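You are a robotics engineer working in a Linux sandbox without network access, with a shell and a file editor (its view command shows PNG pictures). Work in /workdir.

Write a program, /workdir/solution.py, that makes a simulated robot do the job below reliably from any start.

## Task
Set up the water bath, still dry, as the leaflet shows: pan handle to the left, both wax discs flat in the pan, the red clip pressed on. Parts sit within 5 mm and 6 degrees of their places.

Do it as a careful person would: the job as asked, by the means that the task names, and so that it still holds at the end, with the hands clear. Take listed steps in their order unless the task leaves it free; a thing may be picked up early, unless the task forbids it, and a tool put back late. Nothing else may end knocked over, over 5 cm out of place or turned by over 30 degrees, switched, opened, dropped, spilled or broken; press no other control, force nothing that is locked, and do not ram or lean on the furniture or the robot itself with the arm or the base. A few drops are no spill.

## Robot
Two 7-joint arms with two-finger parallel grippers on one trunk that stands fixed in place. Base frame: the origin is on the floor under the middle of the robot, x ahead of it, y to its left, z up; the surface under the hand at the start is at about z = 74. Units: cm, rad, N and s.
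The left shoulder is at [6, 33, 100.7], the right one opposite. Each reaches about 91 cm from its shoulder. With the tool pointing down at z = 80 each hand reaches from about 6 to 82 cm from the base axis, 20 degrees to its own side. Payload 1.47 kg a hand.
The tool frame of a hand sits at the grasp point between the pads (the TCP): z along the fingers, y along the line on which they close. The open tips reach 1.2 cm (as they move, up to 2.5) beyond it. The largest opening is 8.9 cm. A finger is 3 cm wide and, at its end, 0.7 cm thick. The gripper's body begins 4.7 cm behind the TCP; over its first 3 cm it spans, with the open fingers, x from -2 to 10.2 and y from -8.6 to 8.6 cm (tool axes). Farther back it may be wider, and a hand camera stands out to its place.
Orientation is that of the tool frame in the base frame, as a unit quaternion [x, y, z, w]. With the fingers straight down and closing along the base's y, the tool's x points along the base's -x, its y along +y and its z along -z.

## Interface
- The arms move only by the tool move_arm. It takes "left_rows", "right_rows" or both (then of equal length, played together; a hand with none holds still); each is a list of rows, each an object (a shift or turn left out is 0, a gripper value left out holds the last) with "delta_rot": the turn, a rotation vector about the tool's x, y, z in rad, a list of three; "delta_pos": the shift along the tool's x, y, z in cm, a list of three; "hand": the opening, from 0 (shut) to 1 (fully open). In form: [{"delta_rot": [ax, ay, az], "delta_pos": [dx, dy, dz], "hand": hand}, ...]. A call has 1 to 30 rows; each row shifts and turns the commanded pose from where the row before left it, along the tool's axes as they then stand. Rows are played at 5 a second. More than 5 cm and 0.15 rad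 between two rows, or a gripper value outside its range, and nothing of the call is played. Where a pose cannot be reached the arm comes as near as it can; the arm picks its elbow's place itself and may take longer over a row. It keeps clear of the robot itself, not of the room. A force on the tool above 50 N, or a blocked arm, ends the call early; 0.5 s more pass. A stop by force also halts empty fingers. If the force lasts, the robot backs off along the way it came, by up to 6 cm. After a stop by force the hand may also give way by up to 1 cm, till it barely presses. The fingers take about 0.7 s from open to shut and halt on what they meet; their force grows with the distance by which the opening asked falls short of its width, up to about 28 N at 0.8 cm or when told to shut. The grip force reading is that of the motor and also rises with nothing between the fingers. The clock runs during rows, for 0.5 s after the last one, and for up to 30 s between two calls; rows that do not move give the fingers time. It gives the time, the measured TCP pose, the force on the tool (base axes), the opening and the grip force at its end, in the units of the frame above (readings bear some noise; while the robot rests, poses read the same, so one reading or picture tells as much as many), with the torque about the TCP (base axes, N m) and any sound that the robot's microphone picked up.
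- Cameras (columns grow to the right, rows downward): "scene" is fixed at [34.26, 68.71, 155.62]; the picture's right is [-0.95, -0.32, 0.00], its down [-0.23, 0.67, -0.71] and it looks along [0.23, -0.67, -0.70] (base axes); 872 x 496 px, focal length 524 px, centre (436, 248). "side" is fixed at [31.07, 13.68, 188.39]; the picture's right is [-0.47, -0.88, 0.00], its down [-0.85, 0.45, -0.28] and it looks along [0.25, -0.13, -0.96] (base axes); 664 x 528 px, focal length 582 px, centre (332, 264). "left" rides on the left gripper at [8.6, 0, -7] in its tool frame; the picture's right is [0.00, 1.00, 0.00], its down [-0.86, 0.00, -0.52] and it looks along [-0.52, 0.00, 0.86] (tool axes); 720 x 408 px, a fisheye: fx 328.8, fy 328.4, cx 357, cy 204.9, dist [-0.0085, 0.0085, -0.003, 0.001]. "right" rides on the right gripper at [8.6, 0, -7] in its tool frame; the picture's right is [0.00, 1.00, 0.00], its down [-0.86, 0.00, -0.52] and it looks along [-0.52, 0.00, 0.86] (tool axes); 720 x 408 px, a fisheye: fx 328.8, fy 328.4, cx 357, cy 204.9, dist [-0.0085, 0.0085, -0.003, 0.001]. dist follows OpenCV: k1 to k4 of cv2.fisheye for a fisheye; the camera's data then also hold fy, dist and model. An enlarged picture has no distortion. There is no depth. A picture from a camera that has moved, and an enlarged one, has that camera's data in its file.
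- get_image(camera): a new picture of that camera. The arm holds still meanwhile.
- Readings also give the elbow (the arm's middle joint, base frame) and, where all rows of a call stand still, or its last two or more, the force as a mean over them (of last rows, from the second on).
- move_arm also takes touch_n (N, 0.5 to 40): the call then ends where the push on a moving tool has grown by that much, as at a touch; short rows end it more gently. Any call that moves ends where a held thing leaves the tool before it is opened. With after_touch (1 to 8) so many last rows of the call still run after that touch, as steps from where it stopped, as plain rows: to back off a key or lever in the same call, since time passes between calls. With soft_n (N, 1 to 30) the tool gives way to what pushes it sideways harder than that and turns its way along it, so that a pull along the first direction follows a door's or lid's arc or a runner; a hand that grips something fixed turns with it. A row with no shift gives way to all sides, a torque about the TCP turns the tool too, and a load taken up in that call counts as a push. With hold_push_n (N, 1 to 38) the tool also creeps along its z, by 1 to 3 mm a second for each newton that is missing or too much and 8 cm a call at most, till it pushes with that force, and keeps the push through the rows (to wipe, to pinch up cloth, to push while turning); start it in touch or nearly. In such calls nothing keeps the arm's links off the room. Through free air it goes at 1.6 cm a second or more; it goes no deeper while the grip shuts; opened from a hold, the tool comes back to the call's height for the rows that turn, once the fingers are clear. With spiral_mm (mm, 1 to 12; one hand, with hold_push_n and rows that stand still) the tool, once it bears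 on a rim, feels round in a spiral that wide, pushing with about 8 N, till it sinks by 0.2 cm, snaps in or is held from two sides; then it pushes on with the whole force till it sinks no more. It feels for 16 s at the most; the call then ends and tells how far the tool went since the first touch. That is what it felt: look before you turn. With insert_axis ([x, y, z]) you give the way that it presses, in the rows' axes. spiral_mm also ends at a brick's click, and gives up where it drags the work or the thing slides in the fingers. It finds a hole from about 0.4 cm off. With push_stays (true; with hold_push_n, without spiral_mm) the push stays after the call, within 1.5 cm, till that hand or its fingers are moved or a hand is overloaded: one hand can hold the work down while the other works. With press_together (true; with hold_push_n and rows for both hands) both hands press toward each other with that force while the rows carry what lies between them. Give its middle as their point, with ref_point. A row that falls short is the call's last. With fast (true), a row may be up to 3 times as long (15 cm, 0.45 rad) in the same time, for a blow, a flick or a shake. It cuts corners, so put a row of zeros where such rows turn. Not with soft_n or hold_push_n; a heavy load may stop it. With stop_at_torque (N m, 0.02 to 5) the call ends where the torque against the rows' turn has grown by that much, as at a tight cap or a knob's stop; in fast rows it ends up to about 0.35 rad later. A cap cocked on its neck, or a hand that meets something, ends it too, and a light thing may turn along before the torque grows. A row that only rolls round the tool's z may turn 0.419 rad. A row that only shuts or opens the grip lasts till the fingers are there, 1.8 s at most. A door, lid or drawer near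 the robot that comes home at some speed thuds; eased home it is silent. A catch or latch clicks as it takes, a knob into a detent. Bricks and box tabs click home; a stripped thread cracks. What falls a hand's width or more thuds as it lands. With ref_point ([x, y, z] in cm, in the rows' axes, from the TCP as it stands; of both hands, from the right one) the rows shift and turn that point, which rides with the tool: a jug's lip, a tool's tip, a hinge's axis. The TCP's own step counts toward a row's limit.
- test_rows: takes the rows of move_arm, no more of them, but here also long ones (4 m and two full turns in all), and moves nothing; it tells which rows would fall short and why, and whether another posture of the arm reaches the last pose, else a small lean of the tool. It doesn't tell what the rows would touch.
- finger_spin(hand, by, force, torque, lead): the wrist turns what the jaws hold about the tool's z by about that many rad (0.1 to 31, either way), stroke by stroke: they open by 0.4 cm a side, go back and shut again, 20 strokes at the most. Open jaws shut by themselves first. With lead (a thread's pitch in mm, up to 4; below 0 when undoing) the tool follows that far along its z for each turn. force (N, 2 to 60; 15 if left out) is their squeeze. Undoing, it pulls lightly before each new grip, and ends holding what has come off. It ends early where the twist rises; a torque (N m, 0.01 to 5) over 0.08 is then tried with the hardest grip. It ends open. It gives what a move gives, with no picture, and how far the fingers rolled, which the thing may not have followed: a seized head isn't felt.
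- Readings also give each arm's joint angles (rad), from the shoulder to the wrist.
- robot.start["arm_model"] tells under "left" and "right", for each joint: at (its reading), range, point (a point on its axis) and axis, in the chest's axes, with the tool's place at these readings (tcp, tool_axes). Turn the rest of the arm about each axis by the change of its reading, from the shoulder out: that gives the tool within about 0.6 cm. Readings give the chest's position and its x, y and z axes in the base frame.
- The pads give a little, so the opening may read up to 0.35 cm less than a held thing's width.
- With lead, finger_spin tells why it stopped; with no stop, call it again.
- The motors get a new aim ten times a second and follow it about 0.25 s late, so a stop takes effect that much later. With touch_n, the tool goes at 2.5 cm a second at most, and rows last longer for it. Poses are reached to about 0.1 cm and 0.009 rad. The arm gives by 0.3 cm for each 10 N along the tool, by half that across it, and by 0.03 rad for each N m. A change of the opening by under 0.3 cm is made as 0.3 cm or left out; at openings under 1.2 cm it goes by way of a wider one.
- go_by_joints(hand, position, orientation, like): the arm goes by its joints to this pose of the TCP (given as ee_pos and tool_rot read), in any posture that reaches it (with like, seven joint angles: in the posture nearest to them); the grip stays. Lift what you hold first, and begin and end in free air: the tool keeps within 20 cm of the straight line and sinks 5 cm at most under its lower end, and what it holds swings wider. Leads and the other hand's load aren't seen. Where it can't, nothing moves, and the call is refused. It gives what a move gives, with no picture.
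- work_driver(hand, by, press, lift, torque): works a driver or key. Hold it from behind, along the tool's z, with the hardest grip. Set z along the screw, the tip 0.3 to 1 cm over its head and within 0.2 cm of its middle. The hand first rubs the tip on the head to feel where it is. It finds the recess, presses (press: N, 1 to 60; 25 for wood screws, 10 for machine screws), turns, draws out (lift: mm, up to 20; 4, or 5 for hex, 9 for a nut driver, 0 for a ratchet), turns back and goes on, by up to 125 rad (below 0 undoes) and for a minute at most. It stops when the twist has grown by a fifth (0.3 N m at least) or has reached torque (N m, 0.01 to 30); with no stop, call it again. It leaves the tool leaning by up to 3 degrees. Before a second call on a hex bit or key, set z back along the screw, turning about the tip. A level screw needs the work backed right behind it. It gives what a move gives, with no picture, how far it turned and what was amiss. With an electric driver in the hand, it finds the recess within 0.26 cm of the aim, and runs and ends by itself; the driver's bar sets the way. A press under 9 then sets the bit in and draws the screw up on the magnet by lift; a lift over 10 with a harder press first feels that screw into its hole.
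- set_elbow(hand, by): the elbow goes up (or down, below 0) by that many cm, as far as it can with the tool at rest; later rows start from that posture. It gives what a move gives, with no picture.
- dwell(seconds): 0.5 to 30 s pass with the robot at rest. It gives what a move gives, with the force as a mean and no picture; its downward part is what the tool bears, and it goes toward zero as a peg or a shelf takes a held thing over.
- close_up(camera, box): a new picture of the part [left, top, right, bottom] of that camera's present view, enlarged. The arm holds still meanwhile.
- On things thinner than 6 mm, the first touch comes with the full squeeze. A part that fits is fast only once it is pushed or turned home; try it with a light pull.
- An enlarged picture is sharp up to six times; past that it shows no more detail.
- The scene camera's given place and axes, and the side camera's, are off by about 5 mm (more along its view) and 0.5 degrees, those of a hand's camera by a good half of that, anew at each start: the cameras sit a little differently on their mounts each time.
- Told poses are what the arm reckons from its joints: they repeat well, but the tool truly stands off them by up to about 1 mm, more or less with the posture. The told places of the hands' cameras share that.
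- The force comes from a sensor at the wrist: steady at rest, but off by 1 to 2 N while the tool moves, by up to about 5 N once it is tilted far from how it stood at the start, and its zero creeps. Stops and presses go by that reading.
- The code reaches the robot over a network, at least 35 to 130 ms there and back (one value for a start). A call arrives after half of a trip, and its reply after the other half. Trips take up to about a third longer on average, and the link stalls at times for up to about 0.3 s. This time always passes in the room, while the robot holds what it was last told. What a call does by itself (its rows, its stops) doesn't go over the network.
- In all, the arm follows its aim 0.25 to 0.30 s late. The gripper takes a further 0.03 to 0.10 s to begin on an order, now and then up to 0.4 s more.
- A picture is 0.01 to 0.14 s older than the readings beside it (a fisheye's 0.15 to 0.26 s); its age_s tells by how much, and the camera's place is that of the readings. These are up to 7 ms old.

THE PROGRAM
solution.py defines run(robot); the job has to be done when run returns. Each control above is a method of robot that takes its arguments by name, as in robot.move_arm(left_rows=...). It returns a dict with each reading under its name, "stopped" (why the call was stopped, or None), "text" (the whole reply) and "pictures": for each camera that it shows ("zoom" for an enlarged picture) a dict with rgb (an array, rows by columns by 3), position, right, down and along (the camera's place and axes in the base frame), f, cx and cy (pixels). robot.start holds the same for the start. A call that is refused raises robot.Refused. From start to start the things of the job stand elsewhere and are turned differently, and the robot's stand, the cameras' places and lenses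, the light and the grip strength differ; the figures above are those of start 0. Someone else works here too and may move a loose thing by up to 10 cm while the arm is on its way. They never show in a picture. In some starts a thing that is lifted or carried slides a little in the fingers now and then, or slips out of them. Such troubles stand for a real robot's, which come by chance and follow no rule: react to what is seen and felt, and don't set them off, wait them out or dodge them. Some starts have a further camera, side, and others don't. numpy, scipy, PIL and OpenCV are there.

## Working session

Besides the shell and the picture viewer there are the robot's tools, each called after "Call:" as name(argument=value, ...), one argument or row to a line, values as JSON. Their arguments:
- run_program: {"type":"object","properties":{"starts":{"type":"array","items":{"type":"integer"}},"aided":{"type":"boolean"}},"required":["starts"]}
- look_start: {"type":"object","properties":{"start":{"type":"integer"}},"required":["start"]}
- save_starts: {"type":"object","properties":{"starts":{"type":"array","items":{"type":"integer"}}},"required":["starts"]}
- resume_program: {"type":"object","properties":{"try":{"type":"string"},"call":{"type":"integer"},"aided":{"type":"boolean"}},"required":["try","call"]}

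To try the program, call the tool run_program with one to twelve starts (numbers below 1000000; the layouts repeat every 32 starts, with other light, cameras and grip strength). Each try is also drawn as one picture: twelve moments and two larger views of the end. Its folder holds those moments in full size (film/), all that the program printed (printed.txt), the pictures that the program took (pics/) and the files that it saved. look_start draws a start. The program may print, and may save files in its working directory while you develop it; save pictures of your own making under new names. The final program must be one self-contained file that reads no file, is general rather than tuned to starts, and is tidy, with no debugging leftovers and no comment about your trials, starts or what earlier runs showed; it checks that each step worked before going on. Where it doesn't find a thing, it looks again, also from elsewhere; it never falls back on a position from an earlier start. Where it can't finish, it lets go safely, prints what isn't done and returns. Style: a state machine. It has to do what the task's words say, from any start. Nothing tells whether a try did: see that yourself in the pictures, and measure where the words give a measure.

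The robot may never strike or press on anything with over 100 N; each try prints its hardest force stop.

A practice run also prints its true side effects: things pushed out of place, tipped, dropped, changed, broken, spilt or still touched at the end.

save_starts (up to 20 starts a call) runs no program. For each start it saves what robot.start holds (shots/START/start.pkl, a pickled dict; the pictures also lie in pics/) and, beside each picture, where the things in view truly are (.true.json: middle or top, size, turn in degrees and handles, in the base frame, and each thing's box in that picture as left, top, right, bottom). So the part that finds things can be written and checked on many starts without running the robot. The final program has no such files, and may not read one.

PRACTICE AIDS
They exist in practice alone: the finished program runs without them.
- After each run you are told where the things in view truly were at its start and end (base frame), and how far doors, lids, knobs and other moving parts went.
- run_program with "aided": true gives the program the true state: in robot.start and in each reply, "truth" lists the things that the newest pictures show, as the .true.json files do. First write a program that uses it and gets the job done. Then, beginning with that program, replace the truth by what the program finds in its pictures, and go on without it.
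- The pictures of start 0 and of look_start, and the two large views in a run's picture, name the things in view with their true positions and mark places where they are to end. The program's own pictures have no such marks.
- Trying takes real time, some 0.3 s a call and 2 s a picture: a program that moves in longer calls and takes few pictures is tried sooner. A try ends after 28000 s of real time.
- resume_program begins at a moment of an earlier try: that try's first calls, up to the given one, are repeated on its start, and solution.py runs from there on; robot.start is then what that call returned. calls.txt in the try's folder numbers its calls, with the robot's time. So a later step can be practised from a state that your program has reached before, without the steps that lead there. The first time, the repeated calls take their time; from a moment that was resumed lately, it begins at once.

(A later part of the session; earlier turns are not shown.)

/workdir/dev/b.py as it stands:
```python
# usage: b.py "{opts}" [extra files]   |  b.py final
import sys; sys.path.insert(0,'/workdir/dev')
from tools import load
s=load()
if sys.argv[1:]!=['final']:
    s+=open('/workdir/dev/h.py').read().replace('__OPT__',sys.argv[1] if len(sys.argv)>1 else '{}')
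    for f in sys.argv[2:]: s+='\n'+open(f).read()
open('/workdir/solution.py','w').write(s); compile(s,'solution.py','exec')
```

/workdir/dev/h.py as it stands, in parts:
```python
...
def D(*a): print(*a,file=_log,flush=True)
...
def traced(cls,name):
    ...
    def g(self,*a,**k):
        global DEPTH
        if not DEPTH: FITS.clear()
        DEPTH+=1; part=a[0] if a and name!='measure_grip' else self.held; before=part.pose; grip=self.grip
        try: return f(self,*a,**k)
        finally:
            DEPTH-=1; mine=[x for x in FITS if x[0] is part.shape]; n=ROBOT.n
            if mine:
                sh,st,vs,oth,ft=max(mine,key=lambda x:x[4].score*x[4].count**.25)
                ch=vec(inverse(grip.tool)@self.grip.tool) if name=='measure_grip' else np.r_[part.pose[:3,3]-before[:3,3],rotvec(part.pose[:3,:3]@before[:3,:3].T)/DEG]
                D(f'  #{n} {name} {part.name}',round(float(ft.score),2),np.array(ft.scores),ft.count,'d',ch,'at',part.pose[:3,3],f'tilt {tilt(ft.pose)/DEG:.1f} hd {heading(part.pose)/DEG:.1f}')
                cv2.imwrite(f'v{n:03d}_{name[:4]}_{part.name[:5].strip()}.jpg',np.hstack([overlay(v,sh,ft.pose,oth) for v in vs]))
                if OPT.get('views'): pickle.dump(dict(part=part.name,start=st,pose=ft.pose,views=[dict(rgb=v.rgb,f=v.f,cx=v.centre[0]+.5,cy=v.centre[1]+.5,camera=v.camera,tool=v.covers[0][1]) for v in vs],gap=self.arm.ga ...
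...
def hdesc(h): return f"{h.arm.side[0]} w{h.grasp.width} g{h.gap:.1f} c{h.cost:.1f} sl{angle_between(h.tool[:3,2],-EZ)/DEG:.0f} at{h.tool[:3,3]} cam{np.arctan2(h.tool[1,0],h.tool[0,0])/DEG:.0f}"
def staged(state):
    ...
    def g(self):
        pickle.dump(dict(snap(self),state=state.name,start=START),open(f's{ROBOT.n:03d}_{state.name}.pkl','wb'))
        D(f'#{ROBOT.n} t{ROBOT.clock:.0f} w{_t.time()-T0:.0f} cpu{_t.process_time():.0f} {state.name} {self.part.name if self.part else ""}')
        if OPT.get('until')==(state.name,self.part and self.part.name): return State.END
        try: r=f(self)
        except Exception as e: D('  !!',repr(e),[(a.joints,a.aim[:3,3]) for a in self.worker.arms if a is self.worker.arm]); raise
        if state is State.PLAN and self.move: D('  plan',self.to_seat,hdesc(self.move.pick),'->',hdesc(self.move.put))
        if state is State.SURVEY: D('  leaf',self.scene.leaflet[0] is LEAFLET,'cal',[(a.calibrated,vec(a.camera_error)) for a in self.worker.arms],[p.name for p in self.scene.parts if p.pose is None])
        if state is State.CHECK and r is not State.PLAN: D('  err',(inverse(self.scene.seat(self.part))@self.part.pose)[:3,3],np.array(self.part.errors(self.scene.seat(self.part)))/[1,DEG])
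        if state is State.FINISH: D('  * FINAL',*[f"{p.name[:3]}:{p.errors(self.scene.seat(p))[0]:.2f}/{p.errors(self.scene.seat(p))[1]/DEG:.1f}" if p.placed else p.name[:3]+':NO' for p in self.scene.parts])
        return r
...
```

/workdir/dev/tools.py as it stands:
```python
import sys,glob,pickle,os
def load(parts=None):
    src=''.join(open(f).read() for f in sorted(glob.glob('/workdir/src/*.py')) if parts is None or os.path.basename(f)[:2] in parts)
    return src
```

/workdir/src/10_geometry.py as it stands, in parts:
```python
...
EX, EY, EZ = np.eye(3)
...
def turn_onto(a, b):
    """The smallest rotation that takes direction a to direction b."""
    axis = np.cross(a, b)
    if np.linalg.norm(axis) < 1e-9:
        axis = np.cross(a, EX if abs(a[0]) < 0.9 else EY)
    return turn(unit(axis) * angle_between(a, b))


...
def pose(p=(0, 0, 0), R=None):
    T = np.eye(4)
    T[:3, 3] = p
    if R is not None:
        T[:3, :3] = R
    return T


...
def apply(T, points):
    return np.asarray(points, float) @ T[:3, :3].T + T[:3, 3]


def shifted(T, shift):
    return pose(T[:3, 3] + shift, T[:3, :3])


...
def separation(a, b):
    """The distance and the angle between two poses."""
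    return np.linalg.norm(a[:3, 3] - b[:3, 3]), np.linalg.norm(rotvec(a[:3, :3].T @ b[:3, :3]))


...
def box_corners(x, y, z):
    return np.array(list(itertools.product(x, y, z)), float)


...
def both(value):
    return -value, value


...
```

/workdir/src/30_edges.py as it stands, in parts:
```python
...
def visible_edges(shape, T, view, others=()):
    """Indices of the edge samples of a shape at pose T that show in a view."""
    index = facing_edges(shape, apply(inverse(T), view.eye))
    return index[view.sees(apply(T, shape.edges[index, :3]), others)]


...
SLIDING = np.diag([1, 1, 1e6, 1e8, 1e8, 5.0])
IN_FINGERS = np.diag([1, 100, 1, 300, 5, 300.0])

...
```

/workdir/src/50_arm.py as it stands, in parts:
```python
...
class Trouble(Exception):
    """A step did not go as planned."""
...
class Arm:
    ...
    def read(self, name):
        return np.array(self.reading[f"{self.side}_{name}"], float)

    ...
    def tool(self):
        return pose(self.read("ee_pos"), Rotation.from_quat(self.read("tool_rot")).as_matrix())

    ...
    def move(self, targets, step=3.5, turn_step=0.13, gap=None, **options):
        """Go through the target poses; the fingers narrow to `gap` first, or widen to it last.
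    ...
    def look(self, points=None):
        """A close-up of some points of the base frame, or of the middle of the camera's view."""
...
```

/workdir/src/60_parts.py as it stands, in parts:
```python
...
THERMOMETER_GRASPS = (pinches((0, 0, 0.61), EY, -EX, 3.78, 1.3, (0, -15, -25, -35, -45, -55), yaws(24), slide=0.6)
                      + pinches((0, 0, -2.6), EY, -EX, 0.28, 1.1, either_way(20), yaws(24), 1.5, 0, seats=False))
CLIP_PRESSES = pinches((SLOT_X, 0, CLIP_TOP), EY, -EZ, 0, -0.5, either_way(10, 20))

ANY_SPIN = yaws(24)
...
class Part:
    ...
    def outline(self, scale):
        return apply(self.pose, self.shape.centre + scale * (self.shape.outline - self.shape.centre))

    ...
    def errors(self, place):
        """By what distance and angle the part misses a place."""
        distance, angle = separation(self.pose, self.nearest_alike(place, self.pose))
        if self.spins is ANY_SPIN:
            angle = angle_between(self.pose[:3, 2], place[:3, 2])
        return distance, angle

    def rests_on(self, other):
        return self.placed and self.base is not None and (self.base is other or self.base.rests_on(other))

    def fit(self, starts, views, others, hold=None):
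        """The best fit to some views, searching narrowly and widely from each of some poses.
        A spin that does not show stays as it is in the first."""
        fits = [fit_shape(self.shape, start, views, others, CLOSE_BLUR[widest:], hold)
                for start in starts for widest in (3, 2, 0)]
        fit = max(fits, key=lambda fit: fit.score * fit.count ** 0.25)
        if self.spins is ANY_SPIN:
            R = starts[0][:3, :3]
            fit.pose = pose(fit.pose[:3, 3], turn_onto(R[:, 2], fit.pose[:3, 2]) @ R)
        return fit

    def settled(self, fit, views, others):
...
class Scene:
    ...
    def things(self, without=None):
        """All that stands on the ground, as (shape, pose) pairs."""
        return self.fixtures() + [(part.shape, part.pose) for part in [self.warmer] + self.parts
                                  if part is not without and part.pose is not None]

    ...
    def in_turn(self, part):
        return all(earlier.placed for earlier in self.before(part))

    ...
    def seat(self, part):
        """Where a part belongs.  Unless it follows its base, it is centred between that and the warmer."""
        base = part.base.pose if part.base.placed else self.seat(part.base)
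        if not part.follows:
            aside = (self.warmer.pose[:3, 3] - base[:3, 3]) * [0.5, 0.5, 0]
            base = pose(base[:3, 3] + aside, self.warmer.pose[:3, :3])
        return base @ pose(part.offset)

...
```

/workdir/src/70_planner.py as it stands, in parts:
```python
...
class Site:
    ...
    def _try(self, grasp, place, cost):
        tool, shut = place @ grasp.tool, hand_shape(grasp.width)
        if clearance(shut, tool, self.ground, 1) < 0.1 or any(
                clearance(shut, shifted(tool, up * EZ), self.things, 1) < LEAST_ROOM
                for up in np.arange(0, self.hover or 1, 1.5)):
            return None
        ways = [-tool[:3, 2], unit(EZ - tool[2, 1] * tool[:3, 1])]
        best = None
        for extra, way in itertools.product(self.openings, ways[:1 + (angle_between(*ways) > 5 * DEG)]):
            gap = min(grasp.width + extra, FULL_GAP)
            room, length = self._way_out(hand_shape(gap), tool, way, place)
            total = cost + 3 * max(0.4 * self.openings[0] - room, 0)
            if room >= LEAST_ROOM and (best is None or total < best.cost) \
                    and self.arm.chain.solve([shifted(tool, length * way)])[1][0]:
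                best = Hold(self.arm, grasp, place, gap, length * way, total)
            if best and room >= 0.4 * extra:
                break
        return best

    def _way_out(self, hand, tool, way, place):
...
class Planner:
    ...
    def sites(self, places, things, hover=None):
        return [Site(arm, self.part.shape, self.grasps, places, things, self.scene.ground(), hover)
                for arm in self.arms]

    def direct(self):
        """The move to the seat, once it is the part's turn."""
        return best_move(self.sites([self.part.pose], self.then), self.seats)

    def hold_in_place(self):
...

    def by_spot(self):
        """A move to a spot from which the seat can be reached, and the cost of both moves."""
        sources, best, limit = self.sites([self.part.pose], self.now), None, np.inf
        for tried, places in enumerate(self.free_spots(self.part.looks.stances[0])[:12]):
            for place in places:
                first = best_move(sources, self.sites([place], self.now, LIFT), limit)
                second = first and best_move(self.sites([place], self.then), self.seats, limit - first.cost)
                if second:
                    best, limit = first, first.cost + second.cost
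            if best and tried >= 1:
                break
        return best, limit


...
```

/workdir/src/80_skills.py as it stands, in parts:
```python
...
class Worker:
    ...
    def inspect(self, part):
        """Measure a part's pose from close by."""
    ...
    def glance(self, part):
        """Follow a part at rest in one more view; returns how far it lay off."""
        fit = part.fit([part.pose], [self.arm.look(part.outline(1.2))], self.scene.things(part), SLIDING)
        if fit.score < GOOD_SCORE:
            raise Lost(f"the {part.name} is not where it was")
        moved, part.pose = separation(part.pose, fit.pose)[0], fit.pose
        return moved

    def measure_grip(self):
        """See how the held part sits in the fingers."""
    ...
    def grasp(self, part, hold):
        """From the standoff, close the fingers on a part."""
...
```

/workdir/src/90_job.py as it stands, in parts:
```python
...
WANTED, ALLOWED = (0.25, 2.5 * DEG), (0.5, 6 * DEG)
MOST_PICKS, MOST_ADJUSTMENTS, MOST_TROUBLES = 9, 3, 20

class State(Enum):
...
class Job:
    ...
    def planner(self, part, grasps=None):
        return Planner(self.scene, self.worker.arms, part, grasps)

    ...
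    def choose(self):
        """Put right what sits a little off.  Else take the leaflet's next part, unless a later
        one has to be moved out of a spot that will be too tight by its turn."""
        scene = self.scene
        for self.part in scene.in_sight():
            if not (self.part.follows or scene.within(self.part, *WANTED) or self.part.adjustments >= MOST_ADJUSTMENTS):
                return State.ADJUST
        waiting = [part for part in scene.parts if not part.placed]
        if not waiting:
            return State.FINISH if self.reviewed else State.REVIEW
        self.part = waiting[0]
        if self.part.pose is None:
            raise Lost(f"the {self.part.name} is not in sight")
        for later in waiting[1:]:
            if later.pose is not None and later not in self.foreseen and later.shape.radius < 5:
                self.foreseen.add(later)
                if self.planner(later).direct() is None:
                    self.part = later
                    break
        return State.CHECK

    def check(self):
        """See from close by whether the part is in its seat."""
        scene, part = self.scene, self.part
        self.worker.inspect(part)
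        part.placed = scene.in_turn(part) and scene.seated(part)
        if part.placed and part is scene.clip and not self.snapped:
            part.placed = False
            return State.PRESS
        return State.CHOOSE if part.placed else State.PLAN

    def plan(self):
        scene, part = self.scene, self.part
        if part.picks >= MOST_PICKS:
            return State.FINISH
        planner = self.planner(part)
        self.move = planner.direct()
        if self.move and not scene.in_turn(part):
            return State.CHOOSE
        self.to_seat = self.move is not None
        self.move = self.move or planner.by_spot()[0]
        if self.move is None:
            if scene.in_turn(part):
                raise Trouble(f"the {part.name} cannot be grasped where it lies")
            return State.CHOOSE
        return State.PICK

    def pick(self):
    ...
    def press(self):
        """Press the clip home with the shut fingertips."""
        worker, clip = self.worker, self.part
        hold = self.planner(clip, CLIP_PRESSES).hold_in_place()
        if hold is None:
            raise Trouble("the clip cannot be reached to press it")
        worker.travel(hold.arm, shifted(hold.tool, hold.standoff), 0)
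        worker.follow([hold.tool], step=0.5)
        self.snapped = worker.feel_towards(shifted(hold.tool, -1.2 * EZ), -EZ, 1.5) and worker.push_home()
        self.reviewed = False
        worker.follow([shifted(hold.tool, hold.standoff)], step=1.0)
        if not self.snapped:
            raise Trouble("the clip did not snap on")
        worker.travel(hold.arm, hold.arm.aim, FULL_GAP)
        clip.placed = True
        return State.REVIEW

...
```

```bash
cd /workdir && awk '$1>=400 && $1<=418 {print $1,$3,$4,$5,"F",$(NF-2),$(NF-1),$NF}' runs/025_start5/joints.txt; python3 -c "
import cv2,numpy as np
d='runs/025_start5/'
ims=[cv2.imread(d+f+'.jpg') for f in ('v460_meas_therm','v465_meas_therm','v467_glan_clip')]
ims.append(cv2.imread(d+'v397_insp_clip.jpg')[:,:420])
cv2.imwrite('tmp/m.png',np.hstack([i for i in ims if i is not None]))"; ls runs/025_start5/pics | tail -3
```

```text
400 63.14 -1.63 96.75 F -0.5 -0.4 0.4
401 63.15 -1.63 96.74 F -0.9 -0.5 2.6
402 63.13 -1.64 96.72 F -0.5 -0.5 5.9
403 63.16 -1.66 96.71 F -1.7 -0.6 8.3
404 63.17 -1.68 96.71 F -1.9 -0.7 11.7
405 63.14 -1.65 96.7 F -1.0 -0.8 13.2
406 63.17 -1.7 96.68 F -2.2 -0.4 16.6
407 63.18 -1.69 96.67 F -2.2 -1.1 19.0
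408 63.18 -1.65 96.68 F -1.8 -1.4 21.3
409 63.19 -1.69 96.66 F -2.5 -1.2 24.4
410 63.19 -1.67 96.66 F -2.0 -1.7 26.2
411 63.18 -1.67 96.66 F -1.7 -1.5 29.1
412 63.18 -1.68 96.65 F -1.9 -1.7 31.4
413 63.2 -1.68 96.64 F -2.4 -2.0 35.1
414 63.21 -1.7 96.63 F -2.1 -2.1 36.7
415 63.2 -1.67 96.63 F -1.5 -2.5 38.8
416 63.21 -1.68 96.65 F -1.6 -0.2 2.6
417 63.16 -1.56 96.67 F -0.7 -0.7 1.0
418 63.23 -1.04 99.02 F -0.4 -0.5 -0.2
601_zoom.png
603_zoom.json
603_zoom.png
```

View /workdir/tmp/m.png

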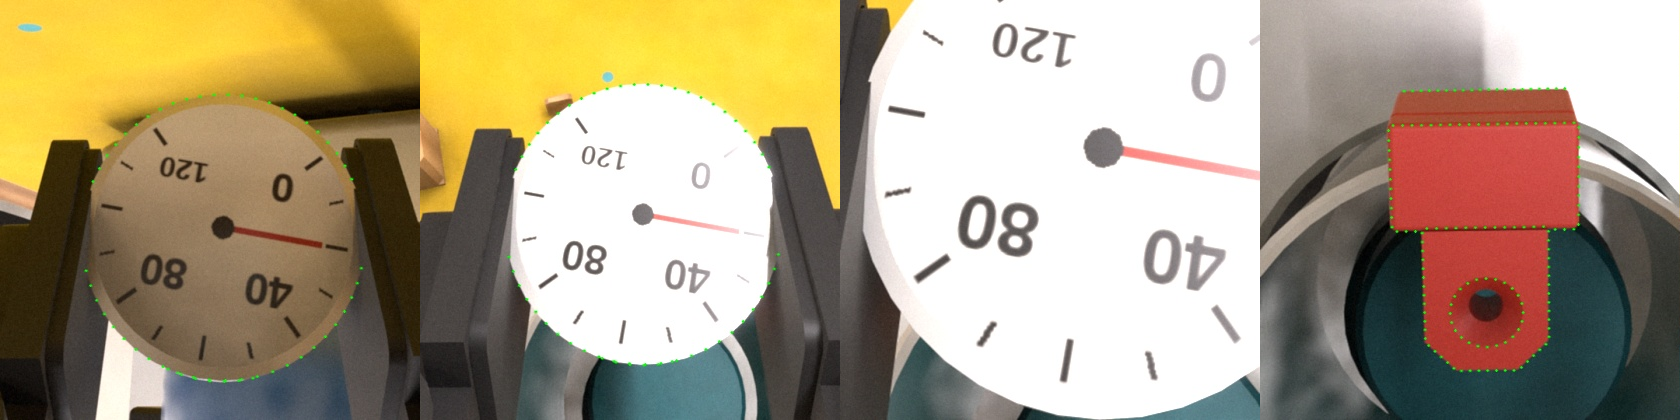

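```bash
cd /workdir && cat > dev/ed.py <<'E'
import os
os.chdir('/workdir')
def sub(f,a,b):
    import glob
    f=glob.glob(f'src/{f}*.py')[0] if f.isdigit() else f
    s=open(f).read(); assert s.count(a)==1,(f,a,s.count(a)); open(f,'w').write(s.replace(a,b))
E
python3 - <<'E'
import sys; sys.path.insert(0,'dev')
from ed import sub
sub('30','IN_FINGERS =','SHIFTING = np.diag([1, 1, 1e6, 1e9, 1e9, 1e9])\nIN_FINGERS =')
sub('80','''        fit = part.fit([part.pose], [self.arm.look(part.outline(1.2))], self.scene.things(part), SLIDING)
''','''        view, others = self.arm.look(part.outline(1.2)), self.scene.things(part)
        if len(visible_edges(part.shape, part.pose, view, others)) < 30:
            return 0.0
        fit = part.fit([part.pose], [view], others, SHIFTING if part.placed else SLIDING)
''')
sub('90','''        scene, part = self.scene, self.part
        self.worker.inspect(part)
''','''        scene, part = self.scene, self.part
        if part is scene.clip and scene.in_turn(part) and not part.picks:
            self.worker.inspect(part.base)
        self.worker.inspect(part)
''')
sub('90','''        hold = self.planner(clip, CLIP_PRESSES)''','''        clip.pose = pose(clip.pose[:3, 3], clip.base.pose[:3, :3])
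        hold = self.planner(clip, CLIP_PRESSES)''')
sub('90','''            raise Trouble("the clip did not snap on")''','''            hold.grasp.cost += 1.0
            raise Trouble("the clip did not snap on")''')
sub('60','''CLIP_PRESSES =''','''for dial_grasp in THERMOMETER_GRASPS:
    dial_grasp.cost += 1.5 * (dial_grasp.seats and dial_grasp.tool[2, 0] > 0)
CLIP_PRESSES =''')
E
python3 dev/b.py "{'resume':'/workdir/runs/025_start5/s460_CARRY.pkl','views':1,'set':{'MOST_TROUBLES':1}}"
```

```text
(no output)
```

Call:
resume_program(
  try="025_start5",
  call=460,
)

```text
start 5: the program ran to its end; ended at 882 s after 38 calls; force stops 0; side effects: none; picture: runs/026_start5/film.png
truly, at the start (base frame, cm): enamel pot middle [74.2, 39.9, 78.3], turned 16.0 degrees; trivet middle [46.6, 29.1, 76.1], turned -133.0 degrees; steam collar middle [69.0, -30.9, 76.7], turned -111.0 degrees; melting pan middle [52.5, -22.2, 80.4], turned -90.0 degrees; wax disc middle [51.3, 15.3, 76.1], turned -179.0 degrees; wax disc middle [72.2, 16.8, 76.1], turned -158.0 degrees; dial thermometer middle [63.5, 16.6, 77.2], turned 155.0 degrees; thermometer clip middle [54.8, -9.2, 76.4], turned -159.0 degrees; wax warmer middle [62.4, 3.0, 78.2], turned -90.0 degrees
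truly, at the end (base frame, cm): enamel pot middle [63.1, 3.0, 84.1], turned 90.0 degrees; steam collar middle [63.1, 2.7, 87.8], turned -90.0 degrees; melting pan middle [63.1, 7.3, 88.2], turned -90.0 degrees; wax disc middle [62.9, 2.4, 85.9], turned 39.0 degrees; dial thermometer middle [63.8, 1.5, 92.4], turned -23.0 degrees; thermometer clip middle [63.1, -1.3, 92.8], turned -90.0 degrees
check: the thermometer is not where it was
Not done: the thermometer is not in place
```

```bash
cd /workdir && cut -c1-200 runs/026_start5/dev.txt | tail -40; cat runs/026_start5/printed.txt
```

```text
#460 t0 w0 cpu1 CARRY thermometer
  #465 measure_grip thermometer 0.97 [0.97] 54 d [  0.35  -0.    -0.24   0.04 -19.9    0.07] at [ 63.08  -0.35 103.23] tilt 20.1 hd -118.9
  #470 measure_grip thermometer 0.92 [0.92] 58 d [ 0.01  0.   -0.01  0.04 -0.75  0.03] at [ 63.14  -0.07 103.13] tilt 1.2 hd -118.0
  #472 glance clip 0.88 [0.88] 30 d [-0.  0. -0.  0. -0. -0.] at [63.16 -0.87 91.8 ] tilt 0.0 hd -88.1
#473 t832 w21 cpu2 PLACE thermometer
   #476 move_arm stop: stopped in row 4 (left hand): touch [] [-0.4  0.6 -0.1]
#479 t850 w41 cpu2 CHECK thermometer
  #485 inspect thermometer 0.57 [0.68 0.5 ] 208 d [ -0.08  -0.03  -0.09   9.8  -10.77   0.1 ] at [63.06 -0.18 94.51] tilt 14.4 hd -117.3
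#485 t857 w46 cpu3 PLAN thermometer
  plan True l w3.78 g5.4 c0.4 sl44 at[63.19  1.06 95.66] cam68 -> l w3.78 g4.5 c0.7 sl55 at[63.46  1.37 95.49] cam77
#485 t857 w47 cpu4 PICK thermometer
  #488 glance thermometer 0.47 [0.47] 151 d [ 0.34  0.9   0.   -0.67 -0.55 -0.22] at [63.4   0.72 94.51] tilt 14.4 hd -117.3
#488 t865 w52 cpu4 CHECK thermometer
  #495 inspect thermometer 0.34 [0.37 0.26] 201 d [0. 0. 0. 0. 0. 0.] at [63.4   0.72 94.51] tilt 18.2 hd -117.3
  !! Lost('the thermometer is not where it was') [(array([ 1.26,  0.43, -0.47,  1.68, -0.87,  1.05,  1.81]), array([57.47, -2.6 , 99.85]))]
#495 t875 w58 cpu4 FINISH thermometer
  * FINAL pot:0.13/2.5 tri:0.18/0.0 col:0.09/0.0 pan:0.13/1.7 low:0.24/0.0 upp:0.21/0.0 cli:0.03/0.3 the:NO
end #498 t882 w62
check: the thermometer is not where it was
Not done: the thermometer is not in place
```

```bash
cd /workdir && python3 - <<'E'
import sys; sys.path.insert(0,'dev')
from ed import sub
sub('60','''        """The best fit to some views, searching narrowly and widely from each of some poses.
        A spin that does not show stays as it is in the first."""
''','''        """The best fit to some views, searching narrowly and widely from each of some poses.
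        The first is the likeliest, and a spin that does not show stays as it is there."""
        def worth(fit):
            distance, angle = separation(fit.pose, starts[0])
            return fit.score * fit.count ** 0.25 * (1 - 0.03 * distance - 0.3 * angle)

''')
sub('60','''        fit = max(fits, key=lambda fit: fit.score * fit.count ** 0.25)
        if self.spins is ANY_SPIN:
            R = starts[0][:3, :3]
            fit.pose = pose(fit.pose[:3, 3], turn_onto(R[:, 2], fit.pose[:3, 2]) @ R)
        return fit
''','''        if self.spins is ANY_SPIN:
            R = starts[0][:3, :3]
            for fit in fits:
                fit.pose = pose(fit.pose[:3, 3], turn_onto(R[:, 2], fit.pose[:3, 2]) @ R)
        return max(fits, key=worth)
''')
sub('60','dial_grasp.cost += 1.5 *','dial_grasp.cost += 3 *')
sub('70','''    def by_spot(self):
        """A move to a spot from which the seat can be reached, and the cost of both moves."""
        sources, best, limit = self.sites([self.part.pose], self.now), None, np.inf
''','''    def by_spot(self, limit):
        """A move to a spot from which the seat can be reached, for less than `limit` in all."""
        sources, best = self.sites([self.part.pose], self.now), None
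''')
sub('70','        return best, limit\n','        return best\n')
sub('90','''        self.move = planner.direct()
        if self.move and not scene.in_turn(part):
            return State.CHOOSE
        self.to_seat = self.move is not None
        self.move = self.move or planner.by_spot()[0]
        if self.move is None:
            if scene.in_turn(part):
                raise Trouble(f"the {part.name} cannot be grasped where it lies")
            return State.CHOOSE
        return State.PICK
''','''        direct, detour = planner.direct(), None
        if direct is None or (direct.cost > AWKWARD and not part.picks):
            detour = planner.by_spot(direct.cost - 0.5 if direct else np.inf)
        self.move, self.to_seat = detour or direct, detour is None
        if detour is None and not scene.in_turn(part):
            return State.CHOOSE
        if self.move is None:
            raise Trouble(f"the {part.name} cannot be grasped where it lies")
        return State.PICK
''')
sub('90','''                if self.planner(later).direct() is None:
''','''                if self.planner(later).direct(AWKWARD) is None:
''')
sub('70','''    def direct(self):''','''    def direct(self, limit=np.inf):''')
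sub('70','self.then), self.seats)\n','self.then), self.seats, limit)\n')
sub('90','MOST_PICKS, MOST_AD','AWKWARD = 3.5\nMOST_PICKS, MOST_AD')
sub('dev/h.py',"sh,st,vs,oth,ft=max(mine,key=lambda x:x[4].score*x[4].count**.25)","sh,st,vs,oth,ft=min(mine,key=lambda x:separation(x[4].pose,part.pose)[0]) if part.pose is not before else max(mine,key=lambda x:x[4].score)")
sub('dev/h.py',"self.to_seat,hdesc(self.move.pick)","self.to_seat,round(self.move.cost,1),hdesc(self.move.pick)")
E
python3 dev/b.py "{'resume':'/workdir/runs/025_start5/s450_PLAN.pkl','views':1,'set':{'MOST_TROUBLES':1}}"
```

```text
(no output)
```

Call:
resume_program(
  try="025_start5",
  call=450,
)

```text
start 5: the program ran to its end; ended at 877 s after 44 calls; force stops 0; side effects: none; picture: runs/027_start5/film.png
truly, at the start (base frame, cm): enamel pot middle [74.2, 39.9, 78.3], turned 16.0 degrees; trivet middle [46.6, 29.1, 76.1], turned -133.0 degrees; steam collar middle [69.0, -30.9, 76.7], turned -111.0 degrees; melting pan middle [52.5, -22.2, 80.4], turned -90.0 degrees; wax disc middle [51.3, 15.3, 76.1], turned -179.0 degrees; wax disc middle [72.2, 16.8, 76.1], turned -158.0 degrees; dial thermometer middle [63.5, 16.6, 77.2], turned 155.0 degrees; thermometer clip middle [54.8, -9.2, 76.4], turned -159.0 degrees; wax warmer middle [62.4, 3.0, 78.2], turned -90.0 degrees
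truly, at the end (base frame, cm): enamel pot middle [63.1, 3.0, 84.1], turned 90.0 degrees; steam collar middle [63.1, 3.0, 87.8], turned -90.0 degrees; melting pan middle [62.9, 7.6, 88.2], turned -89.0 degrees; wax disc middle [62.9, 2.7, 85.9], turned 41.0 degrees; dial thermometer middle [62.2, 22.8, 77.2], turned -180.0 degrees; thermometer clip middle [63.1, -0.9, 92.8], turned -89.0 degrees
place: the thermometer catches on its way down
Not done: the thermometer is not in place
```

```bash
cd /workdir && cut -c1-200 runs/027_start5/dev.txt | tail -40; cat runs/027_start5/printed.txt
```

```text
#450 t0 w0 cpu1 PLAN thermometer
  plan True 1.7 l w3.78 g5.4 c0.4 sl45 at[65.17 20.59 78.63] cam-113 -> l w3.78 g4.5 c0.4 sl45 at[63.09  1.33 95.73] cam92
#450 t0 w1 cpu1 PICK thermometer
  #454 glance thermometer 0.83 [0.83] 161 d [-0.04  0.02 -0.   -0.   -0.   -0.05] at [64.6  19.61 77.26] tilt 90.1 hd -25.3
  #461 measure_grip thermometer 0.85 [0.85] 140 d [ 0.07 -0.01  0.04 -0.28  0.87  0.28] at [66.54 23.38 81.35] tilt 89.3 hd -21.3
#461 t815 w15 cpu2 CARRY thermometer
  #464 measure_grip thermometer 0.81 [0.81] 141 d [ 0.07  0.05 -0.06  0.15 -0.   -0.15] at [ 63.24  -0.19 103.1 ] tilt 0.4 hd -102.9
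  #466 glance clip 0.84 [0.84] 206 d [ 0.02 -0.03  0.    0.   -0.   -0.  ] at [63.19 -0.9  91.8 ] tilt 0.0 hd -88.1
#467 t826 w29 cpu3 PLACE thermometer
   #468 move_arm stop: stopped in row 18 (left hand): touch [] [-0.8 -1.2 -0.3]
   #471 move_arm stop: stopped in row 7 (left hand): touch [] [-0.6 -1.1 -0.4]
   #474 move_arm stop: stopped in row 8 (left hand): touch [] [-0.8 -0.9  0.3]
   #477 move_arm stop: stopped in row 9 (left hand): touch [] [-0.2 -1.1  0.6]
   #480 move_arm stop: stopped in row 12 (left hand): touch [] [-0.2 -0.8  0.6]
   #483 move_arm stop: stopped in row 15 (left hand): touch [] [-0.6 -0.9 -0.3]
  !! Trouble('the thermometer catches on its way down') [(array([0.25, 0.41, 0.06, 1.49, 0.8 , 1.11, 1.58]), array([ 63.11,   0.98, 104.26]))]
#486 t854 w67 cpu3 FINISH thermometer
   #491 move_arm stop: stopped in row 12 (left hand): touch [] [-0.7 -0.9  0.6]
  * FINAL pot:0.13/2.5 tri:0.18/0.0 col:0.09/0.0 pan:0.13/1.7 low:0.24/0.0 upp:0.21/0.0 cli:0.06/0.3 the:NO
end #494 t877 w91
place: the thermometer catches on its way down
Not done: the thermometer is not in place
```

```bash
cd /workdir && awk '$1>=467 && $1<=486 {print $1,$3,$4,$5,"F",$(NF-2),$(NF-1),$NF}' runs/027_start5/joints.txt; python3 -c "
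import cv2,numpy as np,pickle
d='runs/027_start5/'
ims=[cv2.imread(d+f+'.jpg') for f in ('v461_meas_therm','v464_meas_therm','v466_glan_clip')]
ims.append(cv2.resize(pickle.load(open(d+'v466_glan_clip.pkl','rb'))['views'][0]['rgb'][:,:,::-1],(420,420)))
cv2.imwrite('tmp/m.png',np.hstack([i for i in ims if i is not None]))"
```

```text
467 63.19 1.48 104.12 F -0.5 -1.0 -0.1
468 63.16 1.4 102.41 F -0.8 -1.2 -0.3
469 63.18 1.48 102.46 F -1.0 -1.6 0.5
470 63.2 1.48 102.76 F -0.6 -0.9 -0.2
471 63.11 1.43 102.38 F -0.6 -1.1 -0.4
472 63.08 1.53 102.45 F -0.4 -1.7 0.2
473 63.09 1.53 102.74 F -0.5 -0.8 -0.3
474 63.34 1.35 102.41 F -0.8 -0.9 0.3
475 63.34 1.35 102.51 F -0.3 -0.8 -0.2
476 63.34 1.33 102.85 F -0.5 -1.2 0.0
477 62.74 1.5 102.66 F -0.2 -1.1 0.6
478 62.74 1.5 102.66 F -0.2 -0.9 0.3
479 62.77 1.47 102.97 F -0.3 -0.9 -0.4
480 63.37 1.84 102.68 F -0.2 -0.8 0.6
481 63.38 1.84 102.68 F -0.4 -0.9 0.6
482 63.35 1.85 102.99 F -0.5 -0.9 -0.3
483 63.11 0.98 102.41 F -0.6 -0.9 -0.3
484 63.14 1.0 102.43 F -0.6 -0.8 -0.3
485 63.08 0.9 102.82 F -0.4 -0.7 -0.2
486 63.11 1.01 104.36 F -0.5 -0.9 -0.4
```

View /workdir/tmp/m.png

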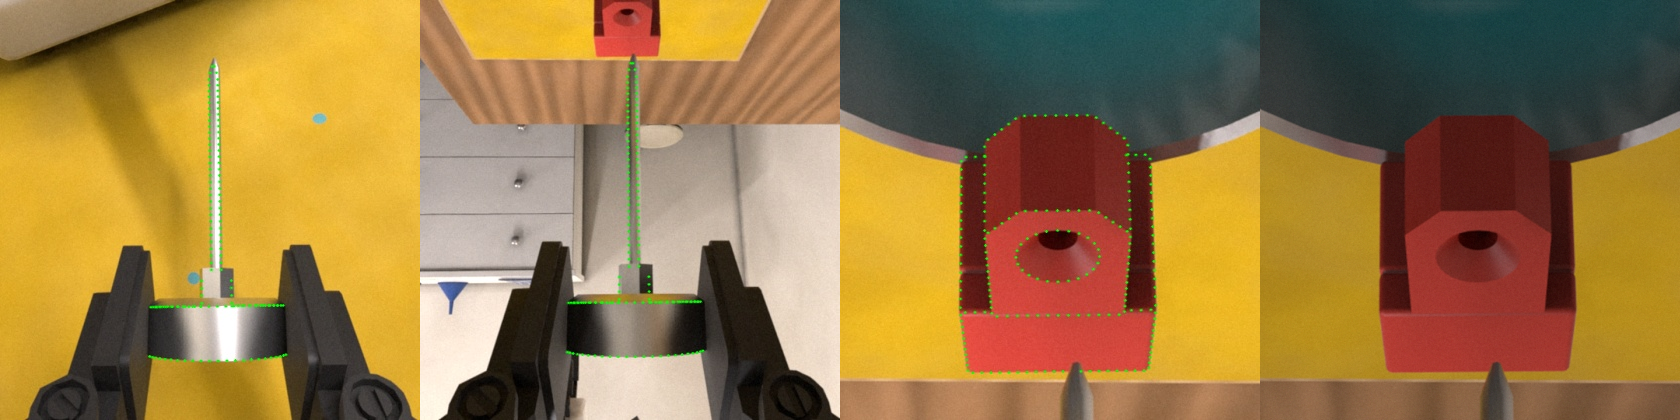

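```bash
cd /workdir && cat > dev/x2.py <<'E'
def experiment(job):
    w=job.worker; a=w.arm; sc=job.scene; part=job.part; S=sc.seat(part); T=job.put.tool
    def rep(t):
        D('  *',t,'rel',a.tool[:3,3]-T[:3,3],'F',a.read('contact_force'),(a.reading['stopped'] or '')[:20])
    def pic(n):
        v=a.look(apply(S,box_corners(both(1.5),both(1.5),(-2,1)))); cv2.imwrite(f'p{n}.jpg',v.rgb[:,:,::-1])
    for k,(dx,dy) in enumerate([(0,0),(0,-.12),(0,-.5),(0,-.38),(0,-.25),(-.1,-.25),(.1,-.25)]):
        a.move([shifted(T,(dx,dy,7.4))],step=.3)
        st=a.move([shifted(T,(dx,dy,6.0))],step=0.1,touch_n=2.5); rep((dx,dy)); pic(k)
        a.move([shifted(a.aim,(T[2,3]+7.4-a.aim[2,3])*EZ)],step=.3)
    a.move([shifted(T,(0,0,7.4))],step=.3)
    for F in (5,8,12):
        st=a.move([shifted(T,(0,0,5.5))],step=0.1,touch_n=F); rep(F); pic(F+10)
        if not st: break
    w.measure_grip(); w.glance(sc.clip)
E
python3 dev/b.py "{'resume':'/workdir/runs/027_start5/s467_PLACE.pkl'}" dev/x2.py
```

```text
(no output)
```

Call:
resume_program(
  try="027_start5",
  call=467,
)

```text
start 5: the program ran to its end; ended at 884 s after 46 calls; force stops 0; side effects: thermometer is still touched; picture: runs/028_start5/film.png
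truly, at the start (base frame, cm): enamel pot middle [74.2, 39.9, 78.3], turned 16.0 degrees; trivet middle [46.6, 29.1, 76.1], turned -133.0 degrees; steam collar middle [69.0, -30.9, 76.7], turned -111.0 degrees; melting pan middle [52.5, -22.2, 80.4], turned -90.0 degrees; wax disc middle [51.3, 15.3, 76.1], turned -179.0 degrees; wax disc middle [72.2, 16.8, 76.1], turned -158.0 degrees; dial thermometer middle [63.5, 16.6, 77.2], turned 155.0 degrees; thermometer clip middle [54.8, -9.2, 76.4], turned -159.0 degrees; wax warmer middle [62.4, 3.0, 78.2], turned -90.0 degrees
truly, at the end (base frame, cm): enamel pot middle [63.1, 3.0, 84.1], turned 90.0 degrees; steam collar middle [63.1, 3.0, 87.8], turned -90.0 degrees; melting pan middle [62.9, 7.8, 88.2], turned -87.0 degrees; wax disc middle [63.3, 3.1, 84.3], turned -51.0 degrees; wax disc middle [63.0, 2.9, 85.9], turned 42.0 degrees; dial thermometer middle [63.2, 0.2, 96.8], turned -9.0 degrees; thermometer clip middle [63.3, -0.7, 92.9], turned -87.0 degrees; wax warmer middle [62.4, 3.0, 78.2], turned -90.0 degrees; yellow work board middle [62.0, 3.0, 76.9], turned -90.0 degrees; water bath leaflet middle [92.9, 2.6, 87.3], turned -84.0 degrees
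```

```bash
cd /workdir && grep -v "move_arm stop" runs/028_start5/dev.txt | cut -c1-200; python3 -c "
import cv2,numpy as np,glob
ims=[cv2.resize(cv2.imread(f),(400,400)) for f in sorted(glob.glob('runs/028_start5/p*.jpg'),key=lambda f:int(f.split('/p')[1][:-4]))][:8]
ims+=[ims[0]*0]*(8-len(ims))
cv2.imwrite('tmp/m.png',np.vstack([np.hstack(ims[:4]),np.hstack(ims[4:])]))"
```

```text
  * (0, 0) rel [0.01 0.07 6.76] F [-0.6 -1.8  1. ] stopped in row 9 (le
  * (0, -0.12) rel [-0.03 -0.21  6.06] F [-0.3 -0.6  0. ] 
  * (0, -0.5) rel [-0.01 -0.57  6.86] F [-0.6 -0.2 -0.2] stopped in row 9 (le
  * (0, -0.38) rel [ 0.   -0.48  6.74] F [-0.7 -0.7 -0.2] stopped in row 11 (l
  * (0, -0.25) rel [ 0.01 -0.31  6.07] F [-0.4 -0.8 -0.1] 
  * (-0.1, -0.25) rel [-0.15 -0.43  6.06] F [ 0.  -0.3  0.3] 
  * (0.1, -0.25) rel [ 0.06 -0.45  6.72] F [-0.8 -1.1 -0.3] stopped in row 10 (l
  * 5 rel [ 0.04 -0.05  6.79] F [-0.6 -2.   1. ] stopped in row 12 (l
  * 8 rel [0.02 0.   5.51] F [-0.5 -1.5  0.5] 
  #511 measure_grip thermometer 0.82 [0.82] 127 d [ 0.03 -0.01 -0.03  0.01 -0.05 -0.01] at [ 63.27  -0.21 100.16] tilt 0.3 hd -102.9
  #513 glance clip 0.71 [0.71] 201 d [ 0.16 -0.03  0.   -0.   -0.    0.  ] at [63.35 -0.92 91.8 ] tilt 0.0 hd -88.1
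end #513 t884 w101
```

View /workdir/tmp/m.png

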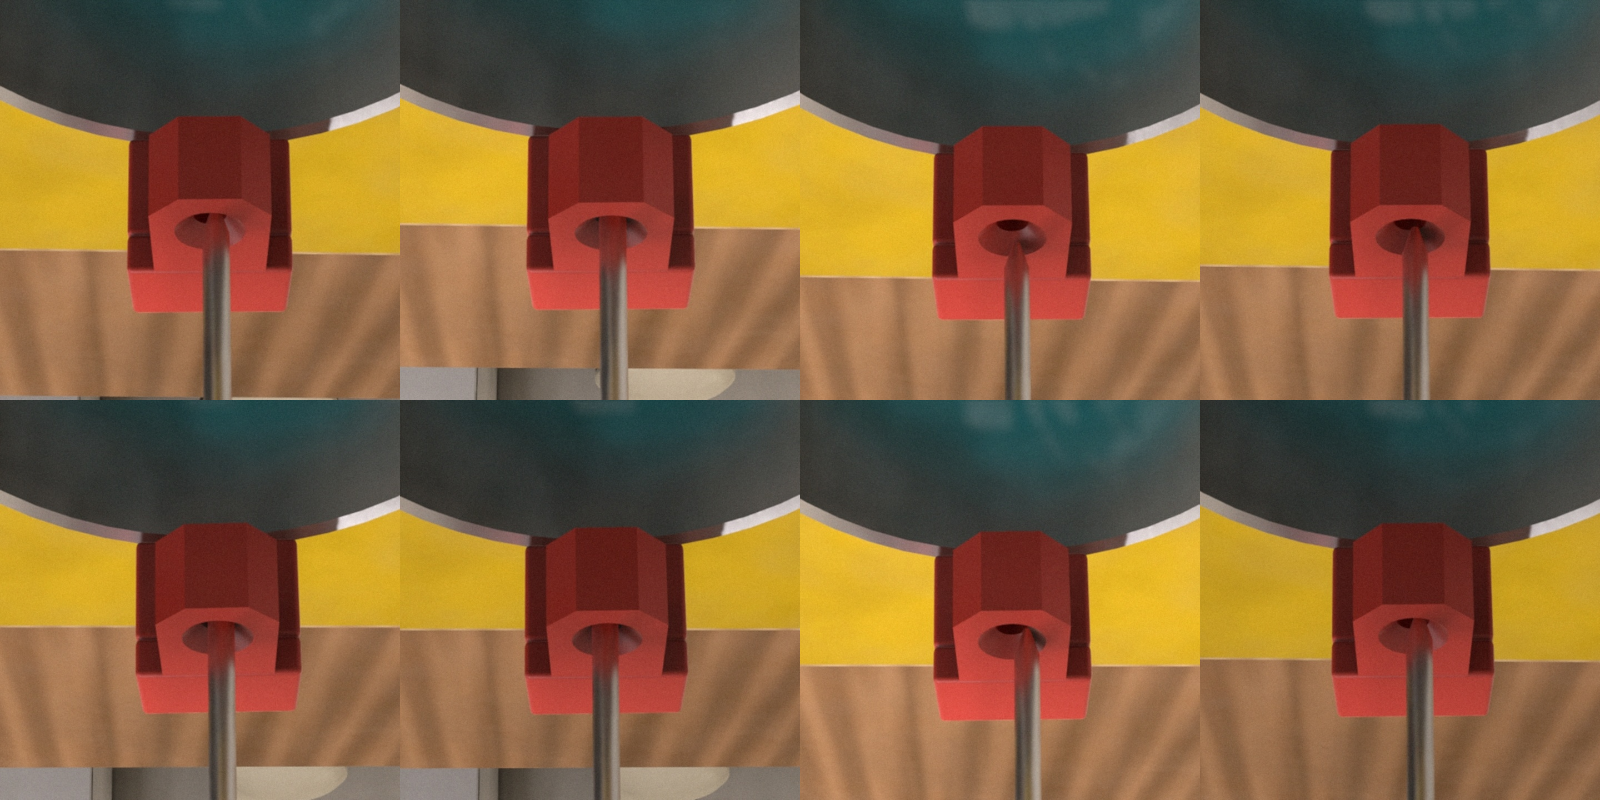

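```bash
cd /workdir; ls; ls src dev runs | head -100; wc -l src/*.py
```

```text
dev
pics
runs
shots
solution.py
src
start0
tmp
dev:
b.py
ba.py
ba0.py
ba1.py
base.py
build.py
ed.py
h.py
lib.py
models0.py
mont.py
off.py
ortho.py
rec.py
s.py
t1.py
t10.py
t11.py
t12.py
t13.py
t2.py
t3.py
t4.py
t5.py
t6.py
t7.py
t8.py
t9.py
tools.py
x1.py
x2.py
x_survey.py

runs:
001_start0
003_start0
004_start0
005_start0
006_start0
007_start0
008_start0
008_start1
008_start10
008_start11
008_start2
008_start3
008_start4
008_start5
008_start6
008_start7
008_start8
008_start9
009_start0
010_start0
011_start0
012_start0
013_start0
014_start0
015_start0
016_start0
017_start2
017_start5
018_start5
019_start5
020_start5
021_start5
022_start5
023_start5
024_start5
025_start5
026_start5
027_start5
028_start5

src:
00_head.py
10_geometry.py
20_shapes.py
30_edges.py
40_search.py
50_arm.py
60_parts.py
70_planner.py
80_skills.py
90_job.py
   19 src/00_head.py
  295 src/10_geometry.py
  113 src/20_shapes.py
  185 src/30_edges.py
  233 src/40_search.py
  206 src/50_arm.py
  208 src/60_parts.py
  276 src/70_planner.py
  292 src/80_skills.py
  238 src/90_job.py
 2065 total
```

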